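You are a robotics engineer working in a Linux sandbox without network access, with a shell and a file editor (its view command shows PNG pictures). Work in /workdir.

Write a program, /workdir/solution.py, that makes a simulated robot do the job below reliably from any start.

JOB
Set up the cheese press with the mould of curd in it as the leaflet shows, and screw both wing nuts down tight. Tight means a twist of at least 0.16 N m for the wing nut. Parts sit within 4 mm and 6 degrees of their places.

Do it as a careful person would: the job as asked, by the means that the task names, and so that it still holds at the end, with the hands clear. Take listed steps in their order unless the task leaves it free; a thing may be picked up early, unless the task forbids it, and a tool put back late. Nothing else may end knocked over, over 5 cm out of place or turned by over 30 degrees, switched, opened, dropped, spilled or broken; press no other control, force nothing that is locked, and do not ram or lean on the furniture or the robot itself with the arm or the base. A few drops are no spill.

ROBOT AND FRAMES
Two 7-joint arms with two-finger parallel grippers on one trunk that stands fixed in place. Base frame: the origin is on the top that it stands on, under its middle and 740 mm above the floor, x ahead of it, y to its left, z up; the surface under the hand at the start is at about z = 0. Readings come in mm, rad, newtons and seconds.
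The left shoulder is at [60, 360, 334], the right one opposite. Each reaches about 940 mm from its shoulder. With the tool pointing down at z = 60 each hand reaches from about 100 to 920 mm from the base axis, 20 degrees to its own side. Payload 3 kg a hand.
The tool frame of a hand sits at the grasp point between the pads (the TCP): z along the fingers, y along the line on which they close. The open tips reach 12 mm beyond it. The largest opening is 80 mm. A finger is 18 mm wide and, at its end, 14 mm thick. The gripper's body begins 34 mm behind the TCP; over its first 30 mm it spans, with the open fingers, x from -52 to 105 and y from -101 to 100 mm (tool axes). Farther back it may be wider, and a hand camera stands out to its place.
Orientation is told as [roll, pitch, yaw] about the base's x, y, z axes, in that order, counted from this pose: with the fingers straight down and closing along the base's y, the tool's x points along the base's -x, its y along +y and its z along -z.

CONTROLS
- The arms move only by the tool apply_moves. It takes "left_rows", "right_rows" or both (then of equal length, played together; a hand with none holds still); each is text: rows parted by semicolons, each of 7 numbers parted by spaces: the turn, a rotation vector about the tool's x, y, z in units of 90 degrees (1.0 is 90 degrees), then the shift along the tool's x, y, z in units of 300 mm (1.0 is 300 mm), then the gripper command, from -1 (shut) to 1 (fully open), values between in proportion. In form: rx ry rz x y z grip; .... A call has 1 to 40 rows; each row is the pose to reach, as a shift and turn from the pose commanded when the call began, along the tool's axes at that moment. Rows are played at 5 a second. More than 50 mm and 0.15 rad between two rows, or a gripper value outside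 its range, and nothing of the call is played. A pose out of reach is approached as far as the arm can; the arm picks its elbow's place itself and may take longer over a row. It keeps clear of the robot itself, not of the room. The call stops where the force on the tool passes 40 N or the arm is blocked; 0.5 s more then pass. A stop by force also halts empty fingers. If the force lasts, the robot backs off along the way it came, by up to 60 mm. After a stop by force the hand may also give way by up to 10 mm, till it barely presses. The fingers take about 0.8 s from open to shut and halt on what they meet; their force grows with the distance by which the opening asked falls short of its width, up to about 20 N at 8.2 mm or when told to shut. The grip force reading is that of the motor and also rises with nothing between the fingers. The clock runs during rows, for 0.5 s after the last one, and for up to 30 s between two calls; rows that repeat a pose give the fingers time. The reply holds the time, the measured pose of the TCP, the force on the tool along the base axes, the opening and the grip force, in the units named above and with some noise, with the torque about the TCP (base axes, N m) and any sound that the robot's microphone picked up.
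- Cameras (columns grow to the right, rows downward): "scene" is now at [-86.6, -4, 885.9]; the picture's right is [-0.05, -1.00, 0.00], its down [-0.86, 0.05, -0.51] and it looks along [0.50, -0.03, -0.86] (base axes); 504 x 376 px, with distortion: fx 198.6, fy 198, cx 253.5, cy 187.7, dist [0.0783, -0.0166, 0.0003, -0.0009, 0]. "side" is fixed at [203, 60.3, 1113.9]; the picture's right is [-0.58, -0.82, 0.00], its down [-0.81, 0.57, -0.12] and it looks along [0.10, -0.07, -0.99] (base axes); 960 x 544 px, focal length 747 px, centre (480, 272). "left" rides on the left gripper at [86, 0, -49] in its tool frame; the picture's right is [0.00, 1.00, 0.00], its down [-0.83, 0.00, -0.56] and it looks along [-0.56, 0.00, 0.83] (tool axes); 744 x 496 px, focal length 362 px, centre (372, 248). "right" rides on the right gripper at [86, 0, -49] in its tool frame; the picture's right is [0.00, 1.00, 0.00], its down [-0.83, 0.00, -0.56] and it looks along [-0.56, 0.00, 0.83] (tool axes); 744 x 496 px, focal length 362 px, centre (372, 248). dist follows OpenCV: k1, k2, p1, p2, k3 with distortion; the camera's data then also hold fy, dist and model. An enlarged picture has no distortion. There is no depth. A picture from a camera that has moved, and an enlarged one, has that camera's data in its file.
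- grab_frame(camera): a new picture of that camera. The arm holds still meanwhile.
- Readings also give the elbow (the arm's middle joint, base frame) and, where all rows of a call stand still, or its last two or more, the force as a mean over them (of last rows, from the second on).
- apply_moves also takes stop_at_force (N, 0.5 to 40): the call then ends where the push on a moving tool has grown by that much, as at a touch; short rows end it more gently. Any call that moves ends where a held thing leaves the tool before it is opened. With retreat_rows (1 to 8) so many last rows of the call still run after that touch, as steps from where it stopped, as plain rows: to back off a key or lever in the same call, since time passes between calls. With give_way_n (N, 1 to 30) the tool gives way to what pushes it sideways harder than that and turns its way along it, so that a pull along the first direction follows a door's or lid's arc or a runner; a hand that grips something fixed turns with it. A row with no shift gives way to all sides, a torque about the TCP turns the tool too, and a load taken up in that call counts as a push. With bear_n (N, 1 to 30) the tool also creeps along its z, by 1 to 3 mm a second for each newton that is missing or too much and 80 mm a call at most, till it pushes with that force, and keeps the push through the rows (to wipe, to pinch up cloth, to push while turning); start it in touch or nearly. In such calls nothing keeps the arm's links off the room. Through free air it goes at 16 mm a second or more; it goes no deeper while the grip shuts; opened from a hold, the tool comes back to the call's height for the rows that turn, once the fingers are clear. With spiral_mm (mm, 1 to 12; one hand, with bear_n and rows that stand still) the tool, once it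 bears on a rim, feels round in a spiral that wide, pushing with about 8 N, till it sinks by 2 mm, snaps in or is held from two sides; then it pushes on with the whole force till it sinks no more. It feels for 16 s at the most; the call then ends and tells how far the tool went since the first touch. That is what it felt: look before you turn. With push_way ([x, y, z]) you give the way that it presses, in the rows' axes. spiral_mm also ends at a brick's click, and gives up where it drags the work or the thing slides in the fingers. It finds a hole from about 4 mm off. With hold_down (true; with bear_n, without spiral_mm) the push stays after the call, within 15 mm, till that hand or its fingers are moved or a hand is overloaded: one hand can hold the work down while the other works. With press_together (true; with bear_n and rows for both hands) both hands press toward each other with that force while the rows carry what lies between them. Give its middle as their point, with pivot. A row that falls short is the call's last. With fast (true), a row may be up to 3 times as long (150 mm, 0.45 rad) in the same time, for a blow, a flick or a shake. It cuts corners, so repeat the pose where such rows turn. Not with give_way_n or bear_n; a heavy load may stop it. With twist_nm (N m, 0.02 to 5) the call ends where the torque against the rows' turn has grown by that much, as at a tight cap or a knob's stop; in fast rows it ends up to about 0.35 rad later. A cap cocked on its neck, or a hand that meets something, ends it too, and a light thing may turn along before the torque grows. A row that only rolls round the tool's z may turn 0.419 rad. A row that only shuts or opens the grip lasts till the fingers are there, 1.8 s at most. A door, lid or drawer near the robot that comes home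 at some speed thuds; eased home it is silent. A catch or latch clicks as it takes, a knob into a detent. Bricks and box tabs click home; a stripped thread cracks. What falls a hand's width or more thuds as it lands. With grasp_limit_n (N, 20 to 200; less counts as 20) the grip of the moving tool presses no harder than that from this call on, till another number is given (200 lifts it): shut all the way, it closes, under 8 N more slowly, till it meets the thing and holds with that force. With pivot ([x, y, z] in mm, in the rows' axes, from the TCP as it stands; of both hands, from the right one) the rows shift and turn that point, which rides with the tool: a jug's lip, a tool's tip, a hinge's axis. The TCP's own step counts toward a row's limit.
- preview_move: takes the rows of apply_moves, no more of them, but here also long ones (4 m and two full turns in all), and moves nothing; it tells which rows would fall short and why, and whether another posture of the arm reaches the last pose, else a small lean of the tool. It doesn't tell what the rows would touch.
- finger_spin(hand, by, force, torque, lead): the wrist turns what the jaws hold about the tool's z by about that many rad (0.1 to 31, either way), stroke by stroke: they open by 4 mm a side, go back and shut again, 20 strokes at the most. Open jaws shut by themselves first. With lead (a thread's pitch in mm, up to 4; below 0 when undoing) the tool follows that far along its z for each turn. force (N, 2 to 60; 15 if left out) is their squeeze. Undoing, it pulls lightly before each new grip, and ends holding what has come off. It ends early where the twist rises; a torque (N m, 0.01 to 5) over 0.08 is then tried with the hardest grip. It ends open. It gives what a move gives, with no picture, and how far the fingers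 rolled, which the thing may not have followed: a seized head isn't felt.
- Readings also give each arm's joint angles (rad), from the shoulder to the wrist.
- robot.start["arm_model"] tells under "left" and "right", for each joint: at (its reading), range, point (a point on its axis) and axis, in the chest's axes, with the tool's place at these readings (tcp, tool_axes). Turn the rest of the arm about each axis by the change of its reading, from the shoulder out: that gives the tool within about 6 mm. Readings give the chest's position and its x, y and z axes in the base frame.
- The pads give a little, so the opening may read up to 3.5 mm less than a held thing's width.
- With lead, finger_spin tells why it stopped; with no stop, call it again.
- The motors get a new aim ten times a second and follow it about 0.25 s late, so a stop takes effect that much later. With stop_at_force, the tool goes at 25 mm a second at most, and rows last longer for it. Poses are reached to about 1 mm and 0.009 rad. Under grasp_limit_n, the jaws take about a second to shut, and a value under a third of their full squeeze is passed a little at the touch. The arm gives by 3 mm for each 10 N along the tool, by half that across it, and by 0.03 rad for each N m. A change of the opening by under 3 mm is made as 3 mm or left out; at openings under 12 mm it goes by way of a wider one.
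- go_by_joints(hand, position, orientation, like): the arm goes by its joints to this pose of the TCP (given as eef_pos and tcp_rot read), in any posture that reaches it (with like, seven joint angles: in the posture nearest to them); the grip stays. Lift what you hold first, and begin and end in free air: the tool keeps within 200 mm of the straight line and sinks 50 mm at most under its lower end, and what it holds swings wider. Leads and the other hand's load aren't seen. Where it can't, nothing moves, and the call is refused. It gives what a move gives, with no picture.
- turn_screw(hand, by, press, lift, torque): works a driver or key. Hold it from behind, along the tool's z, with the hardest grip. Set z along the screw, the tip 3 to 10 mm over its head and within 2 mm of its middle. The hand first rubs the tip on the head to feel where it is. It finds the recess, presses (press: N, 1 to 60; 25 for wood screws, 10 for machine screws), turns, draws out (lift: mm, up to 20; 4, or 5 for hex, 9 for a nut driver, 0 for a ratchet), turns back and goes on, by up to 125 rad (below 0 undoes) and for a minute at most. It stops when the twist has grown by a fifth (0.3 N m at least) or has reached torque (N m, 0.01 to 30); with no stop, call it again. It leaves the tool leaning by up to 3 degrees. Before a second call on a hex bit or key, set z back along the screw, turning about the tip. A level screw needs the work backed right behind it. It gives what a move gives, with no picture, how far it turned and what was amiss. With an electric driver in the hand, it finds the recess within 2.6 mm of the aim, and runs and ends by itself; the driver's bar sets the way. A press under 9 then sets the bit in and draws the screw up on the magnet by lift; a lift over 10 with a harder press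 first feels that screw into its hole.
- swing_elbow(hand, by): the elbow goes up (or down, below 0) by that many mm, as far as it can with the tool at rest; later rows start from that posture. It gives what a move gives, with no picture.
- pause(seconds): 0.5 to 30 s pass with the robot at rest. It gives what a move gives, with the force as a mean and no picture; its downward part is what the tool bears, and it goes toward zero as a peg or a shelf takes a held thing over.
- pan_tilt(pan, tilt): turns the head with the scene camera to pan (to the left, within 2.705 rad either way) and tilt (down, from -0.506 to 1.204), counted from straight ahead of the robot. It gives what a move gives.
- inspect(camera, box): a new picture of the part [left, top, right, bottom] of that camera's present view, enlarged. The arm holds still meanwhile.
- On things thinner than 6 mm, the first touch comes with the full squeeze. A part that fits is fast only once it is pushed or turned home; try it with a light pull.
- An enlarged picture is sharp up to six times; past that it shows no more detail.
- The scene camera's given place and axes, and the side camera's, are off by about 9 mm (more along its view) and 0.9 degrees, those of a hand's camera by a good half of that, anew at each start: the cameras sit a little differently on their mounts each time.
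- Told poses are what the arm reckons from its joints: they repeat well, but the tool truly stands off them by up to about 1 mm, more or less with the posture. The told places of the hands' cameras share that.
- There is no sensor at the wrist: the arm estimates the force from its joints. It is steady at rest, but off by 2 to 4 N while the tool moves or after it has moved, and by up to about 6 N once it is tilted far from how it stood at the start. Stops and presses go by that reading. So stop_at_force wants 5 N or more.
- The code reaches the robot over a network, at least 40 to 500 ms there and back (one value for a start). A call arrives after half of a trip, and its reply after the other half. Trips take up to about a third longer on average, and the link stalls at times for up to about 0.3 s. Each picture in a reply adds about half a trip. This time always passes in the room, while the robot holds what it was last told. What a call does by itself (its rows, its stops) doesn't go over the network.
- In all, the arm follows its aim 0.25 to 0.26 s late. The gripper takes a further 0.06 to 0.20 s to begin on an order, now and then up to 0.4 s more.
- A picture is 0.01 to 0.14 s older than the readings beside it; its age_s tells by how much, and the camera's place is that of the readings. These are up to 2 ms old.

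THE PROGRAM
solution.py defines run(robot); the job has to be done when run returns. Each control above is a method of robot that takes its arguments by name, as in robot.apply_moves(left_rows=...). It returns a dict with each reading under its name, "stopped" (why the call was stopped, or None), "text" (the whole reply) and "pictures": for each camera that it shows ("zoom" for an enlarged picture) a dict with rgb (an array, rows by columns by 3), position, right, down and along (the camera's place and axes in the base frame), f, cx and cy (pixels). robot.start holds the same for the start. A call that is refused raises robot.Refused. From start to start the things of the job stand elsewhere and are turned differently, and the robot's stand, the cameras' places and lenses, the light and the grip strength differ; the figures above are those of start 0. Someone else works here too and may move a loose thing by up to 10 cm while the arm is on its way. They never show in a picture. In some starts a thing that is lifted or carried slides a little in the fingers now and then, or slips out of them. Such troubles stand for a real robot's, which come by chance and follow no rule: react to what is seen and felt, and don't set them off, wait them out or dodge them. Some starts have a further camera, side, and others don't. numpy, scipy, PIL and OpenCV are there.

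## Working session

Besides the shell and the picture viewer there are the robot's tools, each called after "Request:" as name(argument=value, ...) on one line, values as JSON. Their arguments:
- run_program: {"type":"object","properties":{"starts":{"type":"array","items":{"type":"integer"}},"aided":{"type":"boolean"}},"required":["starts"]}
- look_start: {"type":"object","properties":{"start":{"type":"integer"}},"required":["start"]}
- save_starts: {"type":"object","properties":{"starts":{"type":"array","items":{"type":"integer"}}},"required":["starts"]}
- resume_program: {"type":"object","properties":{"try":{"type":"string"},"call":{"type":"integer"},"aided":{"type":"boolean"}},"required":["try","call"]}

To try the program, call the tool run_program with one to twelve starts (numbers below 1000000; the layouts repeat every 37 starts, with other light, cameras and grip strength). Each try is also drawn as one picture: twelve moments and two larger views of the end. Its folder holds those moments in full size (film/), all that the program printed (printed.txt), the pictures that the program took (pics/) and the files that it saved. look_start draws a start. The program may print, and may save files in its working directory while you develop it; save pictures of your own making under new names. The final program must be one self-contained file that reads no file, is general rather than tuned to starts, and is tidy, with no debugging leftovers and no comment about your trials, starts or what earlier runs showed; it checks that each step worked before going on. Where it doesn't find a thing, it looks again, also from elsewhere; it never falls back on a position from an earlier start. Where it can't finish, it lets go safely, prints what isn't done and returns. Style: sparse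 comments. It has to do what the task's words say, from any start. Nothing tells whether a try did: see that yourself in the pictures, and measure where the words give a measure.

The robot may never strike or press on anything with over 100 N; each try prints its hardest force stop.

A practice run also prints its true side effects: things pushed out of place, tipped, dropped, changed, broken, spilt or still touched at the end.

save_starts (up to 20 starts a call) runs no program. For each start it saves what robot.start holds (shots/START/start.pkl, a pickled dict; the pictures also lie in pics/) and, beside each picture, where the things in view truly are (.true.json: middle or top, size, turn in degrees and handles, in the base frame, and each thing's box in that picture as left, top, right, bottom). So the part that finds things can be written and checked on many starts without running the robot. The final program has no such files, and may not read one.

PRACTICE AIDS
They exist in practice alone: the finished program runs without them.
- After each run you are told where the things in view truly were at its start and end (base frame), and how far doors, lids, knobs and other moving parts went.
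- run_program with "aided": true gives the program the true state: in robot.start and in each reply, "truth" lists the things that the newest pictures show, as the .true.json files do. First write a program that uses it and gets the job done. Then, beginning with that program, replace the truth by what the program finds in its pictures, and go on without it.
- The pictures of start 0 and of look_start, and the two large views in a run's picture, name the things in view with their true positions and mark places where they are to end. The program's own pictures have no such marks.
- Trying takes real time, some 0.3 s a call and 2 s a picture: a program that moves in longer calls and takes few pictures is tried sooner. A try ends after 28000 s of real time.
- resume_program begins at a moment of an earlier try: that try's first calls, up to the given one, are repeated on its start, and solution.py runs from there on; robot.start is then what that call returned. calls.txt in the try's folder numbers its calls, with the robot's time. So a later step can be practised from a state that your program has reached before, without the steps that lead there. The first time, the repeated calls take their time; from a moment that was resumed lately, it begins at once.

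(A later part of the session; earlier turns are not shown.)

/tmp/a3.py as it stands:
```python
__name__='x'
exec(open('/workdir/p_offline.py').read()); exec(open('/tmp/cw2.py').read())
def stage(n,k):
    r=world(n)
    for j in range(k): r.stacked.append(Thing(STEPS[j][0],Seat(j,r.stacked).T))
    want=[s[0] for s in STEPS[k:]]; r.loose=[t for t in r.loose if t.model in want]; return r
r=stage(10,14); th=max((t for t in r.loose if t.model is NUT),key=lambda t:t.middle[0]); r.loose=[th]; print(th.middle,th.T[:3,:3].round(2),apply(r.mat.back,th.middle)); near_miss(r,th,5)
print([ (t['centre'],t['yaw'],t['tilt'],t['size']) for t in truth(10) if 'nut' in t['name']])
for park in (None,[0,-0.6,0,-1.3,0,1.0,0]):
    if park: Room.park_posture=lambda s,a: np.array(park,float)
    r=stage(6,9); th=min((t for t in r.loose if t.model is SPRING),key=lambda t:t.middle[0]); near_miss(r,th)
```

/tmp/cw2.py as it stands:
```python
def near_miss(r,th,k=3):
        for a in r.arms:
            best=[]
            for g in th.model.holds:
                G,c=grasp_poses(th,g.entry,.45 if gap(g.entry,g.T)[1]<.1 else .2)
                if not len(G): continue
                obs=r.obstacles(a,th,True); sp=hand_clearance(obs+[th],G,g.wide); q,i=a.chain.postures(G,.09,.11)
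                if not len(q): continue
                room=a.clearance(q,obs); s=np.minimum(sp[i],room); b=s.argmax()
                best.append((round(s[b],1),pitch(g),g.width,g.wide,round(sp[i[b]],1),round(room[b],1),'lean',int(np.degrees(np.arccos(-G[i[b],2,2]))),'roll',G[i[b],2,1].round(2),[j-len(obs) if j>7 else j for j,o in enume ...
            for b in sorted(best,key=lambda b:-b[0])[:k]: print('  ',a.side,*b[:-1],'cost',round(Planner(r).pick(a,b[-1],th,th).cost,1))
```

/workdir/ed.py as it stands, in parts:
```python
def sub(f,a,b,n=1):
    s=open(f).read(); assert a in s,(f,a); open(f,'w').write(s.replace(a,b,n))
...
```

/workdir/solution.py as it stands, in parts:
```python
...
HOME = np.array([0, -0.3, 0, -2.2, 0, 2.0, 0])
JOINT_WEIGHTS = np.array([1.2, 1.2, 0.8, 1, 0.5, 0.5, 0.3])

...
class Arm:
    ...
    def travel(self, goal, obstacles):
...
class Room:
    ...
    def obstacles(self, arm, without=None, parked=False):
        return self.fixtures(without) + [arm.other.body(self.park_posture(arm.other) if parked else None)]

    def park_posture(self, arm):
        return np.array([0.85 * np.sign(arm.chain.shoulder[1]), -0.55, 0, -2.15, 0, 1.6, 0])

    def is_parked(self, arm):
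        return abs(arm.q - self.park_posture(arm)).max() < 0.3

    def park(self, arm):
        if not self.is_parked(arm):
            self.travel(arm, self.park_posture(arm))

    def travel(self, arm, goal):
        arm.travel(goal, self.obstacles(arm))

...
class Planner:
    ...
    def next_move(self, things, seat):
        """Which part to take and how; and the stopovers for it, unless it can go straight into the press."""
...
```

```bash
cd /workdir && sed -n 301,520p src/h_job.py; cat devtail.py; cat lg.sh; cat rs.sh
```

```text
        if descent.height > (seat.entry - 8 if seat.rods else 8 if part is FOLLOWER else 4):
            raise Setback(f"the {part.name} doesn't go down to its seat")

    def start_thread(self, arm, seat, descent):
        """Sets the nut on its rod and turns it, until a light pull shows that the thread holds it."""
        for aside in np.vstack([np.zeros(3), heading(np.arange(4) * PI / 2)]):
            descent.aside = aside
            arm.move(descent.tool_at(seat.entry + 4), speed=30)
            descent.lower(seat.entry - 4, 6, 5)
            start, axis = arm.aim, pose(apply(arm.aim, arm.held.T[:3, 3] * (1, 0, 1)))
            steps = [axis @ spin(EZ, -angle) @ inv(axis) @ start for angle in np.linspace(0, SWEEP, 32)]
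            if not arm.can_follow(steps[::4], self.room.obstacles(arm)):
                raise Setback("the wrist can't turn the nut as it is held")
            arm.way_out = [moved(steps[-1], EZ * 30)]
            arm.play(steps, bear_n=4)
            height, pressed = arm.T[2, 3], arm.aim
            arm.feel(moved(pressed, EZ * 4), speed=5, force=9)
            log("thread", aside, descent.height - seat.entry, "sank", start[2, 3] - height, "rise", arm.T[2, 3] - height, arm.reading("wrist_force"))  #dev
            if arm.T[2, 3] < height + 1.8:
                arm.move(pressed)
                self.wound[seat.x] = SWEEP
                return
            arm.move(*[moved(T, EZ * 8) for T in steps[::-4] + [start]])
            self.check_hold(arm)
        raise Setback("the nut doesn't take the thread")

    def install(self, arm, seat):
        room, part = self.room, seat.part
        way = self.planner.place(arm, arm.present_grasp(), seat)
        if not way.arm:
            self.failures += 1
            raise Moved(f"the {part.name} can't be put in as it is held")
        self.set_out(way)
        self.track_press(arm)
        descent = self.line_up(arm, seat, way)
        dev_hook(self, arm, seat, locals())  #dev
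        if part is NUT:
            self.start_thread(arm, seat, descent)
        else:
            self.enter(arm, seat, descent)
            self.sink(arm, seat, descent, way)
        left = self.let_go(arm)
        arm.back_out()
        target = left.T if part is NUT else descent.target
        views = [arm.look(apply(target, part.corners), 12)]
        arm.move(arm.aim @ spin(EZ, -1) if part is NUT else way.leg[0])
        self.confirm(seat, target, views + [arm.look(apply(target, part.corners), 12)])

    def find_at(self, seat, target, views):
        """The part as the pictures show it at or near its seat."""
        part, others = seat.part, self.room.press()[:seat.index + 1]
        if part is NUT:
            fits = [fit(NUT, target @ spin(EZ, k * PI / 8), views, (1.5, 1.5, 4), (0.01, 0.01, 0.2), others) for k in range(8)]
            return max(fits, key=lambda option: trust(option, views))
        seen = refit(Thing(part, target), views, others, 2, 0.03)
        crooked = refit(Thing(part, target), views, others, 6, 0.15) if not seat.rods else seen
        return crooked if trust(crooked, views) > 1.3 * trust(seen, views) + 0.05 else seen

    def confirm(self, seat, target, views):
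        """Counts the part as stacked if the pictures show it at its seat."""
        room, part = self.room, seat.part
        seen = self.find_at(seat, target, views)
        dev_snap("seated", views[-1], seen, trust(seen, views), offset(part, target, seen.T), others=room.press())  #dev
        if trust(seen, views, 0.05) < 0.15:
            raise Setback(f"the {part.name} isn't at its seat")
        self.searches, off = [], abs(offset(part, target, seen.T))
        if not seat.rods and (norm(off[:2]) > 3.5 or off[2] > 4.5 or abs(seen.T[2, 2]) < np.cos(0.08)):
            room.loose.append(seen)
            raise Moved(f"the {part.name} sits crooked")
        T = seat.T if seat.rods and part is not NUT else room.frame.back @ seen.T
        room.stacked.append(Thing(part, pose((*T[:2, 3], T[2, 3] if part in (FOLLOWER, NUT) else seat.z), level(T))))

    def tighten(self, index):
        """Runs a nut down its rod until it bears well over the twist that is asked for."""
        room, seat = self.room, Seat(index, self.room.stacked)
        way = self.planner.visit(seat)
        arm = way.arm
        self.set_out(way, Crank.CLEAR)
        self.track_press(arm)
        views, top = self.sight(arm, way, [room.stacked[index]])
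        nut = self.find_at(seat, room.frame.T @ room.stacked[index].T, views)
        dev_snap("nut", views[-1], nut, trust(nut, views), apply(room.frame.back, nut.T[:3, 3]))  #dev
        if trust(nut, views, 0.05) < 0.15:
            room.stacked, self.rounds, self.searches = room.stacked[:index], 0, [self.search_seat, self.search_table]
            raise Setback("a wing nut isn't to be seen on its rod")
        start = pose((*nut.T[:2, 3], room.frame.T[2, 3] + seat.z + 21), top[:3, :3])
        arm.move(moved(start, EZ * 45))
        arm.way_out = [arm.aim]
        if arm.feel(start) and gap(arm.T, start)[0] > 3:
            raise Setback("the fingers met something on their way to the nut")
        crank, twists = Crank(arm, start, nut.T[:3, 0]), [0]
        try:
            while max(twists) < 0.27 and sum(twist > 0.2 for twist in twists) < 3:
                if self.wound[seat.x] > FREE_RUN + 40 or sum(twist > 0.1 for twist in twists) > 6:
                    raise Failed("a wing nut turns on without getting tight")
                angle, twist = crank.stroke(FREE_RUN - self.wound[seat.x] if max(twists) < 0.1 else 0)
                self.wound[seat.x] += angle
                twists.append(twist)
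                log("stroke", angle, "wound", self.wound[seat.x], "twist", twist)  #dev
        finally:
            arm.way_out = [moved(arm.aim, EZ * 45)]
            wings = (room.frame.back @ start @ spin(EZ, crank.wings))[:3, 1]
            height = max(ROD_TOP - self.wound[seat.x] * PITCH / (2 * PI), seat.z)
            room.stacked[index] = Thing(NUT, pose((seat.x, 0, height), axes(EZ, np.cross(EZ, wings))))
            arm.grip(Crank.CLEAR)
        self.wound[seat.x] = max(self.wound[seat.x], FREE_RUN)
        self.rounds += 1
        arm.back_out()

    # Keeping track

    def search_seat(self, seat):
        way, part = self.planner.visit(seat), seat.part
        self.set_out(way, way.grasp.ajar)
        self.track_press(way.arm)
        views, _ = self.sight(way.arm, way, [Thing(part, seat.T)] * len(seat.marks))
        self.confirm(seat, self.room.frame.T @ moved(seat.T, EZ * 5 * (part is NUT)), views)

    def search_table(self, seat):
        room = self.room
        room.list_parts(room.survey(), [part for part, _, _ in STEPS[seat.index:]])
        log("listed", [(t.model.name, t.middle.round().tolist()) for t in room.loose])  #dev
        if all(thing.model is not seat.part for thing in room.loose):
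            raise Setback(f"the {seat.part.name} isn't to be found")
        self.searches = []

    def advance(self):
        """One go at the next thing to do, from whatever state the last go has left."""
        room = self.room
        if len(room.stacked) == len(STEPS):
            return self.tighten(TIGHTENING[self.rounds])
        seat = Seat(len(room.stacked), room.stacked)
        arm = next((arm for arm in room.arms if arm.held), None)
        if arm and self.failures > 1:
            return self.put_down(arm)
        if arm:
            self.check_hold(arm)
            return self.install(arm, seat)
        things = [thing for thing in room.loose if thing.model is seat.part]
        if self.searches or not things:
            self.searches = self.searches or [self.search_table, self.search_seat]
            return self.searches.pop(0)(seat)
        thing, way, stopovers = self.planner.next_move(things, seat)
        self.pick(thing, way)
        if stopovers is None:
            return self.install(way.arm, seat)
        self.failures = 1
        self.put_down(way.arm, stopovers)

    def free_hands(self):
        for arm in self.room.arms:
            if arm.held and not 2 < arm.opening < 78:
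                arm.held = None
            try:
                arm.back_out()
            except Stuck:
                if arm.held:
                    self.let_go(arm)
                arm.back_out()

    def persist(self, action, done, tries):
        """Repeats an action until it has had its effect, steering clear of ways that have failed."""
        self.planner.tried.clear()
        for _ in range(tries):
            if done():
                return
            self.way = Way()
            try:
                self.free_hands()
                action()
            except Setback as trouble:
                log("SETBACK", trouble)  #dev
                self.trouble = trouble
                self.failures += 1
                if not self.way.arm:
                    self.planner.tried.clear()
                elif not isinstance(trouble, Moved):
                    self.planner.tried.append((self.way.arm, self.way.bottom))
        if not done():
            raise Failed(self.trouble)

    @property
    def progress(self):
        return len(self.room.stacked) + self.rounds

    def run(self):
        room = self.room
        self.persist(room.take_in, lambda: room.loose or room.stacked, 4)
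        while self.progress < len(STEPS) + len(TIGHTENING):
            dev_state(self)  #dev
            self.persist(self.advance, lambda reached=self.progress: self.progress > reached, 16)

    def wind_up(self, arm):
        """Leaves a hand empty and clear."""
        room = self.room
        with suppress(Failed):
            self.persist(lambda: self.put_down(arm), lambda: not arm.held, 3)
        if arm.held:
            with suppress(Setback):
                arm.way_out = [arm.aim]
                arm.feel(moved(arm.aim, -EZ * arm.aim[2, 3]))
            self.let_go(arm)
        with suppress(Failed):
            self.persist(lambda: room.park(arm), lambda: room.is_parked(arm), 3)

    def left_to_do(self):
        return ([f"put in the {part.name}" for part, _, _ in STEPS[len(self.room.stacked):]]
                + ["tighten a wing nut"] * (2 - self.rounds))


def run(robot):
    job = Job(robot)  #final
    job = dev_job(robot)  #dev
    try:
        job.run()
    except Failed as failure:
        print(f"Stopped: {failure}.")
    for arm in sorted(job.room.arms, key=lambda arm: not arm.held):
        job.wind_up(arm)
    print("Not done: " + ", ".join(job.left_to_do()) + "." if job.left_to_do() else "The press is set up and tight.")


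# ---- dev only
import pickle,base64,time as _time
np.set_printoptions(suppress=True,precision=2,linewidth=220)
DEV={'n':0,'t':0,'snap':0,'text':0}
RESUME=None
def _f(a): return f'{a:.2f}' if isinstance(a,(float,np.floating)) else (str(np.r_[a[:3],np.degrees(a[3:])]) if isinstance(a,np.ndarray) and a.shape==(6,) else str(a))
def log(*a):
    if DEV.get('stdout'): return print(f"[{DEV['t']:.0f}]",*map(_f,a),flush=True)
    with open('log.txt','a') as f: print(f"[{DEV['t']:.0f}]",*map(_f,a),file=f)
def dev_predict(arm,steps):
    q=DEV['q0']=arm.q
    for T in steps: q=arm.chain.follow(q,T)[0]
    DEV['q']=q
def dev_call(arm,control,args,reply):
    DEV['t']=reply['time']
    if control=='apply_moves' and not reply.get('stopped') and abs(arm.q-DEV['q']).max()>.05: log('  drift',arm.side,DEV['q0'],'->',DEV['q'],'got',arm.q)
    if control=='go_by_joints' and abs(arm.q-arm.chain.from_reading(args['like'])).max()>.05: log('  posture',arm.side,arm.chain.from_reading(args['like']),'got',arm.q)
    if "short" in reply["text"] or "clear" in reply["text"]: log("  TEXT",[l[:200] for l in reply["text"].split("\n") if "short" in l or "clear" in l])
    if reply.get('stopped'):
        log('  stop',control,reply['stopped'].split('): ')[-1][:50],np.array(reply[arm.side+'_wrist_force']),*([] if 'force' in reply['stopped'] else [arm.q]))
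    for l in reply['text'].split('\n'):
        if any(w in l.lower() for w in('sound','heard','thud','crack','click')): log('  SOUND',l[:120])
def dev_snap(name,view,thing,*a,others=()):
    DEV['snap']+=1; im=view.rgb.copy(); uv=edge_points(thing.model,thing.T,view,others,(0.35*thing.model.reach**.62+.3)/1.5)[0]
    for p in uv: cv2.circle(im,tuple((p*16).astype(int)),20,(255,0,255),-1,cv2.LINE_AA,4)
    cv2.putText(im,f"{DEV['snap']} {name}",(5,24),0,.8,(255,255,0),2); cv2.imwrite(f"s{DEV['snap']:03d}.jpg",im[...,::-1])
    log(f"  s{DEV['snap']}",name,f'{thing.support:.2f}/{thing.count}',*a)
PARTS={p.name:p for p in BY_SIZE}
def dev_state(job):
    r=job.room; pk=lambda L:[(t.model.name,t.T) for t in L]
    st=dict(start={k:v for k,v in r.robot.start.items() if k not in('pictures','truth')},pics={a.side:{**r.robot.start['pictures'][a.side],'rgb':None} for a in r.arms},
        arms=[(a.camera.told,a.camera.mount,a.camera.tint,a.aim,a.jaws) for a in r.arms],mat=r.mat.T,frame=r.frame.T,loose=pk(r.loose),stacked=pk(r.stacked),
        furniture=[(np.c_[t.model.low,t.model.high].ravel(),t.T) for t in r.furniture],time=DEV['t'],wound=job.wound,rounds=job.rounds)
    pickle.dump(st,open(f'state{job.progress}.pkl','wb')); log('=== STEP',job.progress,STEPS[min(len(r.stacked),14)][0].name)
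def dev_job(robot):
    if RESUME is None: return Job(robot)
    st=pickle.loads(base64.b64decode(RESUME))
    class R:
        start={**st['start'],**robot.start,'pictures':{k:{**v,'rgb':np.zeros((496,744,3),np.uint8)} for k,v in st['pics'].items()}}
        def __getattr__(s,k): return getattr(robot,k)
    job=Job(R()); r=job.room
    for a,v in zip(r.arms,st['arms']): a.camera.told,a.camera.mount,a.camera.tint,a.aim,a.jaws=v
    r.mat,r.frame=Thing(MAT,st['mat']),Thing(FRAME,st['frame']); r.loose,r.stacked=([Thing(PARTS[n],T) for n,T in st[k]] for k in('loose','stacked'))
    r.furniture=[block(*b,at=T) for b,T in st['furniture']]; DEV['t']=st['time']; job.wound=st.get('wound',job.wound); job.rounds=st.get('rounds',0); return job
def dev_hook(*a): pass
#!/bin/bash
# lg.sh RUN : setbacks and outcome of each start of a run
for d in /workdir/runs/$1_start*; do echo "## $(basename $d) $(tail -1 $d/calls.txt | cut -d' ' -f1-3) | $(tail -2 $d/printed.txt | tr '\n' ' ' | cut -c1-150)"
awk '/=== STEP/{s=$4} /SETBACK|SOUND|TEXT|put down|listed|no touch|entry [1-9]|stroke.*twist 0.[2-9]/{print "  " s, substr($0,1,170)}' $d/log.txt | head -${2:-24}; done
#!/bin/bash
# rs.sh RUN STEP : resume build + call number
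t=$(./build.sh $1 $2 | cut -d' ' -f2); awk -v t=$t '$2+0<=t+0.001{n=$1} END{print "call",n}' runs/$1/calls.txt
```

```bash
cd /workdir && cat src/d_vision.py; cat ed.py; cat q.py; cat pt.sh; ls /tmp/*.py
```

```text
# ---------------------------------------------------------------- pictures

# Hue (degrees), saturation and lightness beside the mat's, then the spread across the hue, along it and in lightness.
COLOURS = {"mat": (162, 0.13, 0, 0.035, 0.05, 0.3), "table": (-51, 0.5, 0.2, 0.035, 0.11, 0.4),
           "red wood": (-41, 0.53, 0.1, 0.04, 0.13, 0.35), "pale wood": (-57, 0.33, 0.5, 0.03, 0.06, 0.35),
           "brass": (-73, 0.68, -0.15, 0.09, 0.25, 0.55), "curd": (-80, 0.27, 0.5, 0.035, 0.06, 0.3),
           "blue": (143, 0.44, 0, 0.05, 0.14, 0.4), "green": (-144, 0.5, 0.1, 0.06, 0.13, 0.4),
           "red": (-6, 1.15, -0.8, 0.17, 0.4, 0.7), "white": (0, 0, 0.8, 0.035, 0.035, 0.3),
           "steel": (100, 0.02, 0.35, 0.035, 0.035, 0.3), "black": (120, 0.03, -0.65, 0.04, 0.04, 0.3)}
GREY = np.array([0.12, -0.04, 0])
TONE_LOW, TONE_STEP, TONE_BINS = np.array([-0.9, -1.6, -2.2]), np.array([0.02, 0.02, 0.15]), (140, 115, 25)


def tones(rgb):
    red, green, blue = np.moveaxis(np.log(rgb + np.float32(4)), -1, 0)
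    return np.stack([red - green, blue - green, green], -1)


def colour_tables():
    """For each colour, the chance that a pixel of a given tone shows it."""
    tone = np.indices(TONE_BINS).reshape(3, -1).T * TONE_STEP + TONE_LOW - GREY
    density = {}
    for name, (hue, saturation, lightness, across, along, light) in COLOURS.items():
        miss = (tone @ turn(EZ * np.radians(hue)) - (saturation, 0, lightness)) / (along, across, light)
        density[name] = (1 + (miss ** 2).sum(1) / 8) ** -5.5 / (along * across * light)
    total = sum(density.values()) + 1
    return {name: (value / total).astype(np.float32) for name, value in density.items()}


COLOUR_TABLES = colour_tables()


class Camera:
    """Where a camera sits on its hand, and in what tone it shows the mat."""

    def __init__(self, mount):
        self.told = self.mount = mount
        self.tint = np.array([-0.13, 0.06, 4.37])

    def balance(self, views, mat):
        points, seen = apply(mat.T, np.mgrid[-140:141:10, -400:401:10, MAT_TOP:MAT_TOP + 1].reshape(3, -1).T), []
        for view in views:
            uv = view.project(points)[0]
            if view.camera is self:
                seen += list(tones(sample(view.smooth(0.7), uv[None])[0, view.shows(uv)]))
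        for tolerance in (0.15, 0.08, 0.05):
            alike = [tone for tone in seen if norm((tone - self.tint) * (1, 1, 0.15)) < tolerance]
            self.tint = np.median(alike + [self.tint], 0)


class View:
    """A picture from a hand's camera, and whatever of the hand was in its way."""

    def __init__(self, picture, tool, camera, blockers=()):
        self.picture, self.tool, self.camera, self.blockers = picture, tool, camera, list(blockers)
        self.rgb, self.f = picture["rgb"], picture["f"]
        self.centre = np.array([picture["cx"], picture["cy"]]) - 0.5
        self.size = np.array(self.rgb.shape[1::-1])
        self.cache = {}

    @property
    def T(self):
        return self.tool @ self.camera.mount

    @property
    def eye(self):
        return self.T[:3, 3]

    def project(self, points):
        P = (points - self.eye) @ self.T[:3, :3]
        depth = np.maximum(P[..., 2], 1e-3)
        return P[..., :2] * self.f / depth[..., None] + self.centre, depth

    def shows(self, uv, border=2):
        return ((uv >= border) & (uv <= self.size - 1 - border)).all(-1)

    def rays(self, uv):
        uv = (np.asarray(uv, float) - self.centre) / self.f
        return unit(np.concatenate([uv, np.ones_like(uv[..., :1])], -1)) @ self.T[:3, :3].T

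    def at_height(self, uv, z):
        d = self.rays(uv)
        return self.eye + d * ((z - self.eye[2]) / np.minimum(d[..., 2], -1e-3))[..., None]

    def hidden(self, points, others=()):
        out = np.zeros(len(points), bool)
        for thing in [*self.blockers, *others] if len(points) else []:
            out |= thing.hides(points, self.eye)
        return out

    def smooth(self, blur):
        level = int(max(round(2 * np.log2(blur / 0.7)), 0))
        if level not in self.cache:
            self.cache[level] = cv2.GaussianBlur(self.rgb.astype(np.float32), (0, 0), 0.7 * 2 ** (level / 2))
        return self.cache[level]

    def from_hand(self):
        """The same picture in the axes of the tool, for a look at what it holds."""
        return View(self.picture, np.eye(4), self.camera, [Thing(self.blockers[0].model)])

    def likeness(self, colour):
        """Two layers: how well each pixel matches the colour, and whether it counts."""
        key = (colour, *self.camera.tint)
        if key not in self.cache:
            bins = np.rint((tones(self.smooth(0.7)) - self.camera.tint - TONE_LOW) / TONE_STEP).astype(int)
            table = sum(COLOUR_TABLES[name] for name in colour.split(" or "))
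            match = table[np.ravel_multi_index(np.moveaxis(bins, -1, 0), TONE_BINS, "clip")]
            clear = np.full(match.shape, 255, np.uint8)
            for thing in self.blockers:
                for solid in thing.model.solids:
                    uv = np.clip(self.project(apply(thing.T, solid.corners()))[0], -2e4, 2e4)
                    cv2.fillConvexPoly(clear, cv2.convexHull(uv.astype(np.int32)), 0)
            self.cache[key] = np.dstack([(match * clear).astype(np.uint8), clear])
        return self.cache[key]


def sample(image, uv, border=cv2.BORDER_REPLICATE):
    flat = np.clip(uv.reshape(len(uv), -1, 2), -1e4, 1e4).astype(np.float32)
    return cv2.remap(image, flat, None, cv2.INTER_LINEAR, borderMode=border).reshape(uv.shape[:-1] + image.shape[2:])


def share(colour, points, views):
    """How far the pictures agree that each point has the colour."""
    total = sum(sample(view.likeness(colour), view.project(points)[0], cv2.BORDER_CONSTANT) / np.float32(255)
                for view in views)
    return total[..., 0] / np.maximum(total[..., 1], 0.5)


# ------------------------------------------------------------ edge fitting

TAPS = 14


def edge_peaks(view, uv, normal, step):
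    """For each tap along each normal: the place (in taps) and weight of the nearest edge."""
    taps = np.arange(-TAPS - 2, TAPS + 3)
    tangent = normal[:, ::-1] * (1, -1)
    side = np.array([-1.5, 0, 1.5])[:, None, None] * tangent[:, None, None]
    grid = uv[:, None, None] + step * (side + taps[:, None] * normal[:, None, None])
    strip = sample(view.smooth(0.8 * step), grid)
    across = norm((strip[:, :, 2:] - strip[:, :, :-2]).mean(1))
    along = norm(strip[:, 2] - strip[:, 0])[:, 2:-2] * 2 / 3
    a, b, c = across[:, :-2], across[:, 1:-1], across[:, 2:]
    faint = 0.06 * (strip[:, 1, 2:-2].mean(-1) + 16)
    weight = (b * b / (b * b + 2 * along ** 2 + 1e-9)) ** 2 * b * b / (b * b + faint ** 2)
    peak = (b > a) & (b >= c) & (weight > 0.12)
    place = taps[2:-2] + 0.5 * (c - a) / np.maximum(2 * b - a - c, 1e-9)
    index = np.arange(2 * TAPS + 1)
    before = np.maximum.accumulate(np.where(peak, index, -99), 1)
    after = np.minimum.accumulate(np.where(peak, index, 199)[:, ::-1], 1)[:, ::-1]
    nearest = np.clip(np.where(index - before <= after - index, before, after), 0, 2 * TAPS)
    return (np.take_along_axis(np.where(peak, place, 99), nearest, 1),
            np.take_along_axis(weight * peak, nearest, 1))


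def edge_points(model, T, view, others, spacing):
    """Visible edge points: pixels, normals, and how they move with a shift and turn of the part."""
    P, D = model.edges(apply(inv(T), view.eye), spacing)
    P, D = apply(T, P), D @ T[:3, :3].T
    uv, depth = view.project(P)
    keep = view.shows(uv, 4) & (depth > 20) & (norm(np.cross(D, unit(P - view.eye))) > 0.2)
    keep[keep] = ~view.hidden(P[keep], others)
    P, D, uv, depth = P[keep], D[keep], uv[keep], depth[keep]
    tangent = unit(view.project(P + 0.05 * D)[0] - uv)
    normal = tangent[:, ::-1] * (1, -1)
    slope = np.column_stack([normal * view.f, -((uv - view.centre) * normal).sum(1)]) / depth[:, None]
    slope = slope @ view.T[:3, :3].T
    return uv, normal, np.hstack([slope, np.cross(P - apply(T, model.middle), slope)])


class Fit(Thing):
    """A thing as found: the share of its edges that the pictures show, and how firmly they fix its pose."""

    def __init__(self, model, T, support=0.0, count=0, firmness=np.zeros((6, 6))):
        super().__init__(model, T)
        self.support, self.count, self.firmness = support, count, firmness


def nudge(model, T, delta):
    middle, R = apply(T, model.middle), turn(delta[3:])
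    return pose(middle + delta[:3] - R @ middle, R) @ T


def fit(model, guess, views, shift, tilt, others=(), finest=0.15, starts=24, points=1.0, about=UPRIGHT):
    """Moves a model from its guessed pose until its edges lie on those in the pictures.

    shift (mm) and tilt (rad) tell how far off the guess may be, per axis or for all three;
    the tilt counts about the given axes.
    """
    sigma = np.concatenate([np.broadcast_to(shift, 3), np.broadcast_to(tilt, 3)]).astype(float)
    basis = block_diag(UPRIGHT, about)
    lever = np.repeat([1, 0.7 * model.reach], 3)
    spacing = (0.35 * model.reach ** 0.62 + 0.3) / points
    rng = np.random.default_rng(1)
    T, scope, last = guess, (sigma * lever).max(), False
    for _ in range(8):
        rows = []
        for view in views:
            uv, normal, J = edge_points(model, T, view, others, spacing)
            if len(uv) >= 8:
                scale = np.median(norm(J[:, :3]))
                step = max(max(scope * 2.4 / TAPS, finest) * scale, 0.7)
                rows.append((J @ basis * sigma / step, *edge_peaks(view, uv, normal, step),
                             np.full(len(uv), step / scale)))
        if not rows:
            return Fit(model, T)
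        J, place, weight, grain = (np.concatenate(a) for a in zip(*rows))
        done = offset(model, guess, T) @ basis / sigma
        x = rng.normal(size=(1 if last else starts, 6)) * np.minimum(scope / (sigma * lever), 1) * 0.8
        x[0] = 0
        trust = min(40 * len(rows) / len(J), 1)
        line = np.arange(len(J))
        for width in (1.6, 1.2, 1, 1) if last else (4, 3, 2.2, 1.6, 1.2, 1, 1):
            d = x @ J.T
            tap = np.clip(np.rint(d).astype(int) + TAPS, 0, 2 * TAPS)
            miss = place[line, tap] - d
            hit = weight[line, tap] * np.exp(-0.5 * (miss / width) ** 2)
            H = (J.T * (hit * trust)[:, None]) @ J + np.eye(6)
            x = x + np.linalg.solve(H, ((hit * trust * miss) @ J - x - done)[..., None])[..., 0]
        best = np.argmax(hit.sum(1) * trust - 0.25 * ((x + done) ** 2).sum(1))
        T = nudge(model, T, basis @ (x[best] * sigma))
        if last:
            break
        last = scope * 2.4 / TAPS <= grain.min() * 1.01 and grain.min() <= max(finest, 0.7 / scale) * 1.01
        scope = max(scope * 0.3, 0.01)
    return Fit(model, T, hit[best].mean(), len(J), (H[best] - np.eye(6)) / np.outer(sigma, sigma))


def offset(model, T, new):
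    return np.concatenate([apply(new, model.middle) - apply(T, model.middle), rotvec(new[:3, :3] @ T[:3, :3].T)])


def calibrate(cameras, views, things, doubt):
    """Corrects the cameras' mounts so that all pictures agree on the things, and tells where those then are.

    The first thing lies flat on the table.
    """
    size = 6 * (len(cameras) + len(things))
    seen = []
    for view, (k, thing) in itertools.product(views, enumerate(things)):
        found = fit(thing.model, thing.T, [view], doubt, doubt / 400, things[:k] + things[k + 1:], finest=0.4)
        if found.support > 0.35 and found.count > 30:
            R, A, m = view.T[:3, :3], np.zeros((6, size)), 6 * cameras.index(view.camera)
            A[:3, m:m + 3] = A[3:, m + 3:m + 6] = -R
            A[:3, m + 3:m + 6] = np.cross(thing.middle - view.eye, R, axis=0)
            A[:, 6 * (len(cameras) + k):][:, :6] = np.eye(6)
            slack = np.diag([0.4] * 3 + [0.002] * 3) ** 2
            firmness = np.linalg.solve(np.eye(6) + found.firmness @ slack, found.firmness)
            seen.append((A, firmness, offset(thing.model, thing.T, found.T)))
    prior = np.array([6, 6, 6, 0.015, 0.015, 0.015] * len(cameras)
                     + [30, 30, 0.1, 1e-4, 1e-4, 0.1] + [30, 30, 30, 0.2, 0.2, 0.2] * (len(things) - 1)) ** -2.0
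    x = np.zeros(size)
    for tolerance in (1e4, 300, 30, 8, 8, 8):
        H, g = np.diag(prior), np.zeros(size)
        for A, firmness, d in seen:
            weight = 1 / (1 + (d - A @ x) @ firmness @ (d - A @ x) / tolerance)
            H, g = H + weight * A.T @ firmness @ A, g + weight * A.T @ firmness @ d
        x = np.linalg.solve(H, g)
    x = x.reshape(-1, 6)
    for camera, d in zip(cameras, x):
        camera.mount = camera.mount @ pose(d[:3], turn(d[3:]))
    return [Thing(thing.model, nudge(thing.model, thing.T, d)) for thing, d in zip(things, x[len(cameras):])]


# ----------------------------------------------------------------- finding

def table_top(mat):
    """The corners of the stretch of table that is searched."""
    if mat is None:
        return np.array([[70, -680], [720, 680]])
    return np.array([[50, mat.middle[1] - 600], mat.middle[:2] + (350, 600)])


def ground(mat, points):
    """The height of the table or the mat under some points."""
    if mat is None:
        return np.zeros(points.shape[:-1])
    return MAT_TOP * (abs(apply(mat.back, points)[..., :2]) < MAT.high[:2]).all(-1)


def set_down(part, R, places, mat):
    """Poses at which the part, turned by R, rests with its middle over the places."""
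    T = np.tile(np.eye(4), (len(places), 1, 1))
    T[:, :3, :3] = R
    T[:, :2, 3] = places[:, :2] - (T[:, :3, :3] @ part.middle)[:, :2]
    corners = spread(T, part.corners)
    T[:, 2, 3] = (ground(mat, corners) - corners[..., 2]).max(1) + part.low[2] * abs(T[:, 2, 2])
    return T


def attitudes(part):
    """The ways in which a part may lie, close enough together to search by."""
    count = int(2 * PI * part.reach / (3 + part.reach / 30)) // 2 * 2
    found = []
    for rest in part.rests:
        upright = rest[2, 2] > 0.99
        steps = 1 if upright and part.round else count // 2 if upright or part.round else count
        found += [turn(EZ * 2 * PI * k / count) @ rest for k in range(steps)]
    return np.array(found)


def likely_places(part, views, mat, bounds, obstacles, count):
    """Where the colours, seen from above, best match the part's footprint: pairs of place and attitude."""
    cell = np.clip(part.reach / 14, 2, 8)
    border = part.reach + 2 * cell
    grid = np.stack(np.meshgrid(*[np.arange(a - border, b + border, cell) for a, b in bounds.T], [0],
                                indexing="ij"), -1)[:, :, 0]
    grid[..., 2] = ground(mat, grid) + part.level
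    match = share(part.colour, grid, views).astype(np.float32)
    half, turned = int(border / cell), attitudes(part)
    score, best = np.zeros(match.shape), np.zeros(match.shape, int)
    for k, R in enumerate(turned):
        inside = np.zeros((2 * half + 1,) * 2, np.uint8)
        for solid in part.solids:
            outline = ((solid.corners() - part.middle) @ R.T)[:, 1::-1] / cell + half
            cv2.fillConvexPoly(inside, cv2.convexHull(np.rint(outline * 16).astype(np.int32)), 1, shift=4)
        around = cv2.dilate(inside, np.ones((7, 7), np.uint8)) - cv2.dilate(inside, np.ones((3, 3), np.uint8))
        new = cv2.filter2D(match, -1, inside / inside.sum() - 0.8 * around / around.sum())
        best[new > score] = k
        score = np.maximum(score, new)
    found = []
    score[((grid[..., :2] < bounds[0]) | (grid[..., :2] > bounds[1])).any(-1)] = 0
    while len(found) < count and score.max() > max([0.04] + [0.3 * f[0] for f in found]):
        peak = np.unravel_index(np.argmax(score), score.shape)
        if clearance(obstacles, grid[peak][None], 0) > 4:
            found.append((score[peak], grid[peak], turned[best[peak]]))
        score[norm(grid[..., :2] - grid[peak][:2]) < min(part.reach, 60)] = 0
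    return [f[1:] for f in found]


def resting_poses(part, R, place, mat):
    """The level pose at a place and, over the mat's edge, the lowest leaning one."""
    level = set_down(part, R, place[None], mat)[0]
    if part.tilt < 0.1:
        return [moved(level, EZ * height) for height in {0, part.raised}]
    leans = [mat.T[:3, axis] * angle for axis in (0, 1) for angle in np.linspace(-0.3, 0.3, 21)]
    leaning = set_down(part, turn(leans) @ R, np.tile(place, (len(leans), 1)), mat)
    lowest = leaning[np.argmin(spread(leaning, part.middle[None])[:, 0, 2] - 12 * norm(np.array(leans)))]
    return [level, lowest] if lowest[2, 2] < 0.999 else [level]


def likely_poses(part, place, views, mat):
    """Poses near a place at which the part's body falls on its colour in all pictures."""
    rng, turned = np.random.default_rng(2), attitudes(part)
    T = set_down(part, turned, np.tile(place, (len(turned), 1)), mat)
    for scatter, keep in ((4, 24), (3, 16), (2, 12), (1.2, 12), (0.7, 12)):
        step = rng.normal(size=(len(T), 60, 6)) * scatter * np.repeat([1, 0.8 / part.reach], 3)
        step[:, 0] = 0
        R = turn(step[..., 3:].reshape(-1, 3)) @ np.repeat(T[:, :3, :3], 60, 0)
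        places = spread(T, part.middle[None]) + step[..., :3]
        tried = set_down(part, R, places.reshape(-1, 3), mat).reshape(len(T), 60, 4, 4)
        score = np.array([share(part.colour, spread(some, part.body), views).mean(-1) for some in tried])
        order = np.argsort(-score.max(1))[:keep]
        T = tried[order, score.argmax(1)[order]]
    found = []
    for candidate in T:
        if all(part.apart(candidate, other) > 6 for other in found):
            found.append(candidate)
    return found[:3]


def trust(thing, views, least=0.15):
    """How well a fit's edges and colour agree with the pictures. In shadow the colour tells little."""
    colour = share(thing.model.colour, apply(thing.T, thing.model.body)[None], views).mean()
    return thing.support * np.sqrt(max(colour, least))


def levelled(part, T, mat, eye):
    """The pose at which a part stands or lies level; on the ground if that is known, along the line of sight."""
    z = T[:3, 2]
    T = nudge(part, T, np.r_[0, 0, 0, rotvec(swing(z, unit(z * (EZ if abs(z[2]) > 0.7 else EX + EY))))])
    if mat is None or part.raised:
        return T
    sight = apply(T, part.middle) - eye
    drop = (set_down(part, T[:3, :3], (eye + sight)[None], mat)[0] - T)[2, 3]
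    return moved(T, sight * drop / min(sight[2], -30))


def refit(thing, views, others, shift=2.5, tilt=0.06, mat=None, finest=0.15):
    """Fits a part afresh, as standing or lying level where the pictures allow that."""
    part = thing.model
    spins, roll = (4, 0.3) if part is SPRING else (1, tilt)

    def best_fit(guesses, shift, tilts):
        fits = [fit(part, T, views, shift, (*tilts, roll), others, finest, about=level_axes(T)) for T in guesses]
        return max(fits, key=lambda option: trust(option, views))

    guesses = [thing.T @ spin(EZ, k * PI / 2) for k in range(spins)]
    free = best_fit(guesses, shift, (tilt, tilt))
    pairs = [(T, levelled(part, T, mat, views[-1].eye)) for T in guesses + [free.T]]
    guesses = [level for T, level in pairs if gap(T, level)[1] < (0.45 if mat else 0.015 + 0.8 / part.reach)]
    if not guesses:
        return free
    yaw, rise = tilt if abs(guesses[0][2, 2]) < 0.7 else 1e-4, shift if mat is None or part.raised else 0.3
    level = best_fit(guesses, (shift, shift, rise), (yaw, 1e-4))
    return level if trust(level, views) > 0.9 * trust(free, views) else free


def find(part, views, mat, count=1, near=None, others=(), avoid=(), doubt=0):
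    """Up to so many parts of a kind that lie loose on the table, or near a place on it; the surest first."""
    found, bounds = [], table_top(mat)
    if near is not None:
        bounds = np.clip(near[:2] + [[-150], [150]], *bounds)
    for place, R in likely_places(part, views, mat, bounds, [*others, *avoid], count + 3):
        if len(part.rests) > 1:
            guesses = likely_poses(part, place, views, mat)
        else:
            guesses = resting_poses(part, R, place, mat)
        shift = 2 + part.reach / 25 + doubt
        tilt = np.minimum((0.1, 0.1, 0.1), (part.tilt, part.tilt, shift / part.reach))
        fits = [fit(part, T, views, shift, tilt, others, finest=0.3 + doubt / 4) for T in guesses]
        best = max(fits, key=lambda thing: trust(thing, views, 0))
        if len(part.rests) > 1:
            found.append(refit(best, views, others, shift / 2, 0.08, mat, 0.3))
        else:
            found.append(fit(part, best.T, views, shift / 2, tilt / 2, others, finest=0.3 + doubt / 4))
    kept = []
    for thing in sorted(found, key=lambda thing: -trust(thing, views, 0)):
        if trust(thing, views, 0) > 0.15 and all(norm(thing.middle - k.middle) > 15 for k in kept):
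            kept.append(thing)
    return kept[:count]
def sub(f,a,b,n=1):
    s=open(f).read(); assert a in s,(f,a); open(f,'w').write(s.replace(a,b,n))
def cut(f,a,b,new):
    s=open(f).read(); i=s.index(a); j=s.index(b,i) if b else len(s); open(f,'w').write(s[:i]+new+s[j:])
A,B,C,D,E,F,G,H=['/workdir/src/'+n+'.py' for n in 'a_kin b_shapes c_parts d_vision e_arm f_room g_plan h_job'.split()]
exec(open('dev.py').read())
def load(run,k,n=0):
    st=pickle.load(open(f'runs/{run}/state{k}.pkl','rb')); job=Job(Fake(n)); r=job.room
    PARTS={p.name:p for p in BY_SIZE}
    for a,v in zip(r.arms,st['arms']): a.camera.told,a.camera.mount,a.camera.tint,a.aim,a.jaws=v
    r.mat,r.frame=Thing(MAT,st['mat']),Thing(FRAME,st['frame']); r.loose,r.stacked=([Thing(PARTS[n],T) for n,T in st[k]] for k in('loose','stacked'))
    r.furniture=[block(*b,at=T) for b,T in st['furniture']]; return job

from PIL import Image
def pitch(g): return int(round(np.degrees(np.arcsin(np.clip(g.T[2,0],-1,1)))))
def getview(job,run,name,side,opening=60):
    f=glob.glob(f'runs/{run}/pics/{name:03d}_*.json')[0]; p=json.load(open(f)); p['rgb']=np.array(Image.open(f[:-4]+'png').convert('RGB'))
    arm=job.room.arms[side=='right']; tool=camera_pose(p)@inv(arm.camera.told)
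    return View(p,tool,arm.camera,[Thing(fingers(opening),tool)])
def draw(view,thing,others=()):
    im=view.rgb.copy(); uv=edge_points(thing.model,thing.T,view,others,(0.35*thing.model.reach**.62+.3)/2.5)[0]
    for p in uv: cv2.circle(im,tuple((p*16).astype(int)),20,(0,255,255),-1,cv2.LINE_AA,4)
    return im
from mont import mont
def why(r,th,holds,arms=None):
    near=r.fixtures(th)+[th]; P=Planner(r)
    for g in holds:
        G,c=grasp_poses(th,g.entry)
        if not len(G): continue
        sp=hand_clearance(near,G,g.wide); b=sp.argmax(); s=f"p{pitch(g)} w{g.width} at{g.T[:3,3].round(0)} n{len(G)} hand {sp.max():.1f} "
        if sp.max()<=0:
            if sp.max()>-4: print(s,[getattr(t.model,'name','blk%d'%i) for i,t in enumerate(near) if hand_clearance([t],G[[b]],g.wide)[0]<0])
            continue
        for a in arms or r.arms:
            q,i=a.chain.postures(G[sp>0],.09,.11)
            if not len(q): s+=f' | {a.side[0]} noIK'; continue
            obs=r.obstacles(a,th,parked=True); room=a.clearance(q,obs); k=room.argmax()
            s+=f' | {a.side[0]} room {room[k]:.0f} own {a.clearance(q[[k]],[])[0]:.0f} {[j for j,o in enumerate(obs) if a.clearance(q[[k]],[o])[0]<min(0,a.clearance(q[[k]],[])[0]-.01)]} cost {P.pick(a,g,th,th).cost:.1f}'
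        print(s)
#!/bin/bash
# offline planner test on two cores
a=(); b=(); i=0; for n in "$@"; do if ((i++%2)); then b+=($n); else a+=($n); fi; done
cd /workdir; (OMP_NUM_THREADS=1 python3 /tmp/p.py ${a[@]} > /tmp/p1.out 2>&1 & OMP_NUM_THREADS=1 python3 /tmp/p.py ${b[@]} > /tmp/p2.out 2>&1; wait)
sort -n /tmp/p1.out /tmp/p2.out | python3 -c "
import sys,re
for l in sys.stdin:
    p=l.strip().split(' | '); print(p[0],' | '.join(x for x in p[1:] if 'FAIL' in x or x.count('~')>1 or '[' in x or 'unseen' in x or any(float(v)>2.2 for v in re.findall(r'[lr>](\d\.\d)',x))),p[-1].split()[-1] if len(p)>1 else '')"
/tmp/a1.py
/tmp/a2.py
/tmp/a3.py
/tmp/c.py
/tmp/c1.py
/tmp/c2.py
/tmp/cov.py
/tmp/cov_-0.py
/tmp/cov_0,.py
/tmp/cw.py
/tmp/cw2.py
/tmp/d.py
/tmp/d2.py
/tmp/d3.py
/tmp/d4.py
/tmp/e.py
/tmp/exp_col.py
/tmp/exp_foot.py
/tmp/f1.py
/tmp/f2.py
/tmp/f3.py
/tmp/f4.py
/tmp/f5.py
/tmp/f6.py
/tmp/m.py
/tmp/m1.py
/tmp/map.py
/tmp/o.py
/tmp/p.py
/tmp/pp.py
/tmp/q.py
/tmp/q2.py
/tmp/r.py
/tmp/sv.py
/tmp/t.py
/tmp/x.py
```

```bash
cd /workdir && cp -r src /tmp/src_ctx7 && python3 - <<'E'
from ed import *
sub(F,"""    def park_posture(self, arm):
        return np.array([0.85 * np.sign(arm.chain.shoulder[1]), -0.55, 0, -2.15, 0, 1.6, 0])

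""","")
sub(F,"self.park_posture(arm.other) if parked","PARKED if parked")
sub(F,"abs(arm.q - self.park_posture(arm))","abs(arm.q - PARKED)")
sub(F,"self.travel(arm, self.park_posture(arm))","self.travel(arm, PARKED)")
sub(E,"JOINT_WEIGHTS =","PARKED = np.array([0, -0.6, 0, -1.3, 0, 1.0, 0])\nJOINT_WEIGHTS =")
sub(H,"""        thing, way, stopovers = self.planner.next_move(things, seat)
""","""        self.searches = [] if self.planner.tried else [self.search_table]
        thing, way, stopovers = self.planner.next_move(things, seat)
        self.searches = []
""")
E
grep -n "park_posture" -r src *.py /tmp/p.py /tmp/cov.py /tmp/a3.py /tmp/cw2.py /tmp/d.py | grep -v solution.py; cat /tmp/p.py; cat fake.py | head -60; cat dev.py
```

```text
p_offline.py:22:    for a in r.arms: r.robot.q[a.side]=r.park_posture(a)
/tmp/p.py:22:    for a in r.arms: r.robot.q[a.side]=r.park_posture(a)
/tmp/a3.py:10:    if park: Room.park_posture=lambda s,a: np.array(park,float)
exec(open('dev.py').read())
def truth(n):
    out=[]
    for f in sorted(glob.glob(f'shots/{n}/pics/*.true.json')):
        for t in json.load(open(f))['things']:
            if t['name'] in KIND and not any(o['name']==t['name'] and o['centre']==t['centre'] for o in out): out.append(t)
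    return out
def world(n):
    tr=truth(n); r=Room(Fake(n))
    if not any('wooden' in t['name'] for t in tr) or not any('metal' in t['name'] for t in tr): return None
    M=true_mat(tr); r.mat=Thing(MAT,M); th=[]
    for t in tr:
        x=true_thing(t,M)
        if x.model is NUT and t['tilt']>60:
            R=turn(EZ*np.radians(t['yaw']))@(turn(EX*np.radians(t['tilt'])) if t['tilt']>100 else turn(EY*(.3 if t['foot_top_z'][0]<5 else 0))@ON_SIDE)
            Rs=[R]+([turn(R[:,2]*-.6)@R,turn(R[:,2]*.6)@R] if t['tilt']<100 and t['foot_top_z'][0]<5 else [])
            Rs=[R for R in Rs if abs(R[2,0])<.5]
            x=max((Thing(NUT,pose(np.array(t['centre'])-R@NUT.middle,R)) for R in Rs),key=lambda x:(apply(x.T,NUT.body)[:,2]-ground(r.mat,apply(x.T,NUT.body))).min())
        th.append(x)
    r.frame=[t for t in th if t.model is FRAME][0]; r.loose=[t for t in th if t.model is not FRAME]
    r.furniture=[block(-400,1000,-1200,1200,-50,0),block(0,120,25,515,-20,345,at=M@pose((157.5,0,0),turn(EY*.42))),block(-155,155,-420,420,-10,12,at=M),block(365,900,-1200,1200,0,1100,at=M)]+rests_under(r.loose)
    for a in r.arms: r.robot.q[a.side]=r.park_posture(a)
    r.readings={**r.readings,**r.robot.r()}
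    return r
def desc(w):
    G=w.leg[-1]; return f"{w.arm.side[0]}{w.cost:.1f}"
def pitch(g): return int(round(np.degrees(np.arcsin(np.clip(g.T[2,0],-1,1)))))
if __name__=='__main__':
  for n in [int(a) for a in sys.argv[1:]]:
    r=world(n)
    if r is None: print(n,'skip'); continue
    P=Planner(r); line=''; T0=time.time()
    for k in range(len(STEPS)):
        seat=Seat(k,r.stacked); line+=' | '+seat.part.name[:4]; t0=time.time()
        for hop in range(4):
            c=[t for t in r.loose if t.model is seat.part]
            if not c: line+=' unseen'; break
            try: thing,way,rests=P.next_move(c,seat)
            except Setback as e: line+=f' FAIL@{c[0].middle.round()}'; r.loose.remove(c[0]); break
            line+=f' {desc(way)}p{pitch(way.grasp)}'+'S'*(way.grasp.wide!=way.grasp.ajar)
            if rests is None:
                w=P.place(way.arm,way.grasp,seat,thing); line+=f'>{w.cost:.1f}'; r.loose.remove(thing)
                if seat.part is WASHER: line+=f'd{(r.frame.back@w.leg[-1]@inv(w.grasp.T))[2,3]-seat.z:.0f}'
                break
            w=P.put_down(way.arm,way.grasp,rests,thing); T=w.leg[-1]@inv(w.grasp.T); R=T[:3,:3].copy(); T[2,2]=np.clip(T[2,2],-1,1)
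            if R[2,2]>.9: R=level(T)
            elif seat.part is NUT: R=axes(R[:,2]*(1,1,0),EZ*np.sign(R[2,1]))@turn(EZ*.3)
            r.loose[r.loose.index(thing)]=Thing(seat.part,set_down(seat.part,R,apply(T,seat.part.middle)[None],r.mat)[0]); line+=f'~{np.degrees(np.arccos(T[2,2])):.0f}'
        if time.time()-t0>15: line+=f' [{time.time()-t0:.0f}s]'
        r.stacked.append(Thing(seat.part,seat.T))
    print(n,line,round(time.time()-T0),flush=True)
# kinematic stand-in for the robot (no physics, no pictures)
import pickle
class Fake:
    class Refused(Exception): pass
    def __init__(s,n):
        s.start=pickle.load(open(f'/workdir/shots/{n}/start.pkl','rb')); s.ch={h:Chain(h,s.start) for h in('left','right')}
        s.q={h:s.ch[h].from_reading(s.start[h+'_joint angles']) for h in s.ch}; s.op={h:80. for h in s.ch}; s.calls=0
        s.mount={h:inv(s.ch[h].tool(s.q[h]))@camera_pose(s.start['pictures'][h]) for h in s.ch}
    def r(s):
        s.calls+=1; o={'stopped':None,'text':''}
        for h in s.ch:
            T=s.ch[h].tool(s.q[h]); o[h+'_eef_pos']=T[:3,3]; o[h+'_tcp_rot']=Rotation.from_matrix(T[:3,:3]@DOWN).as_euler('xyz'); o[h+'_joint angles']=s.ch[h].to_reading(s.q[h]); o[h+'_opening']=s.op[h]
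        return o
    def go_by_joints(s,hand,position,orientation,like): s.q[hand]=s.ch[hand].from_reading(like); return s.r()
    def apply_moves(s,**k):
        for h in s.ch:
            if h+'_rows' in k:
                A=s.ch[h].tool(s.q[h])
                for row in k[h+'_rows'].split(';'):
                    v=np.array(row.split(),float); s.q[h]=s.ch[h].follow(s.q[h],A@pose(v[3:6]*300,turn(v[:3]*PI/2)))[0]; s.op[h]=(v[6]+1)*40
        return s.r()
    def grab_frame(s,camera):
        C=s.ch[camera].tool(s.q[camera])@s.mount[camera]; p=dict(s.start['pictures'][camera]); p.update(position=C[:3,3],right=C[:3,0],down=C[:3,1],along=C[:3,2]); return {'pictures':{camera:p}}
import glob as _g
for _f in sorted(_g.glob('/workdir/src/[a-z]_*.py')): exec(compile(open(_f).read(),_f,'exec'))
exec(open('/workdir/devvis.py').read()); exec(open('/workdir/fake.py').read())
import time

def dev_call(*a): pass
def log(*a): pass
def dev_predict(*a): pass
```

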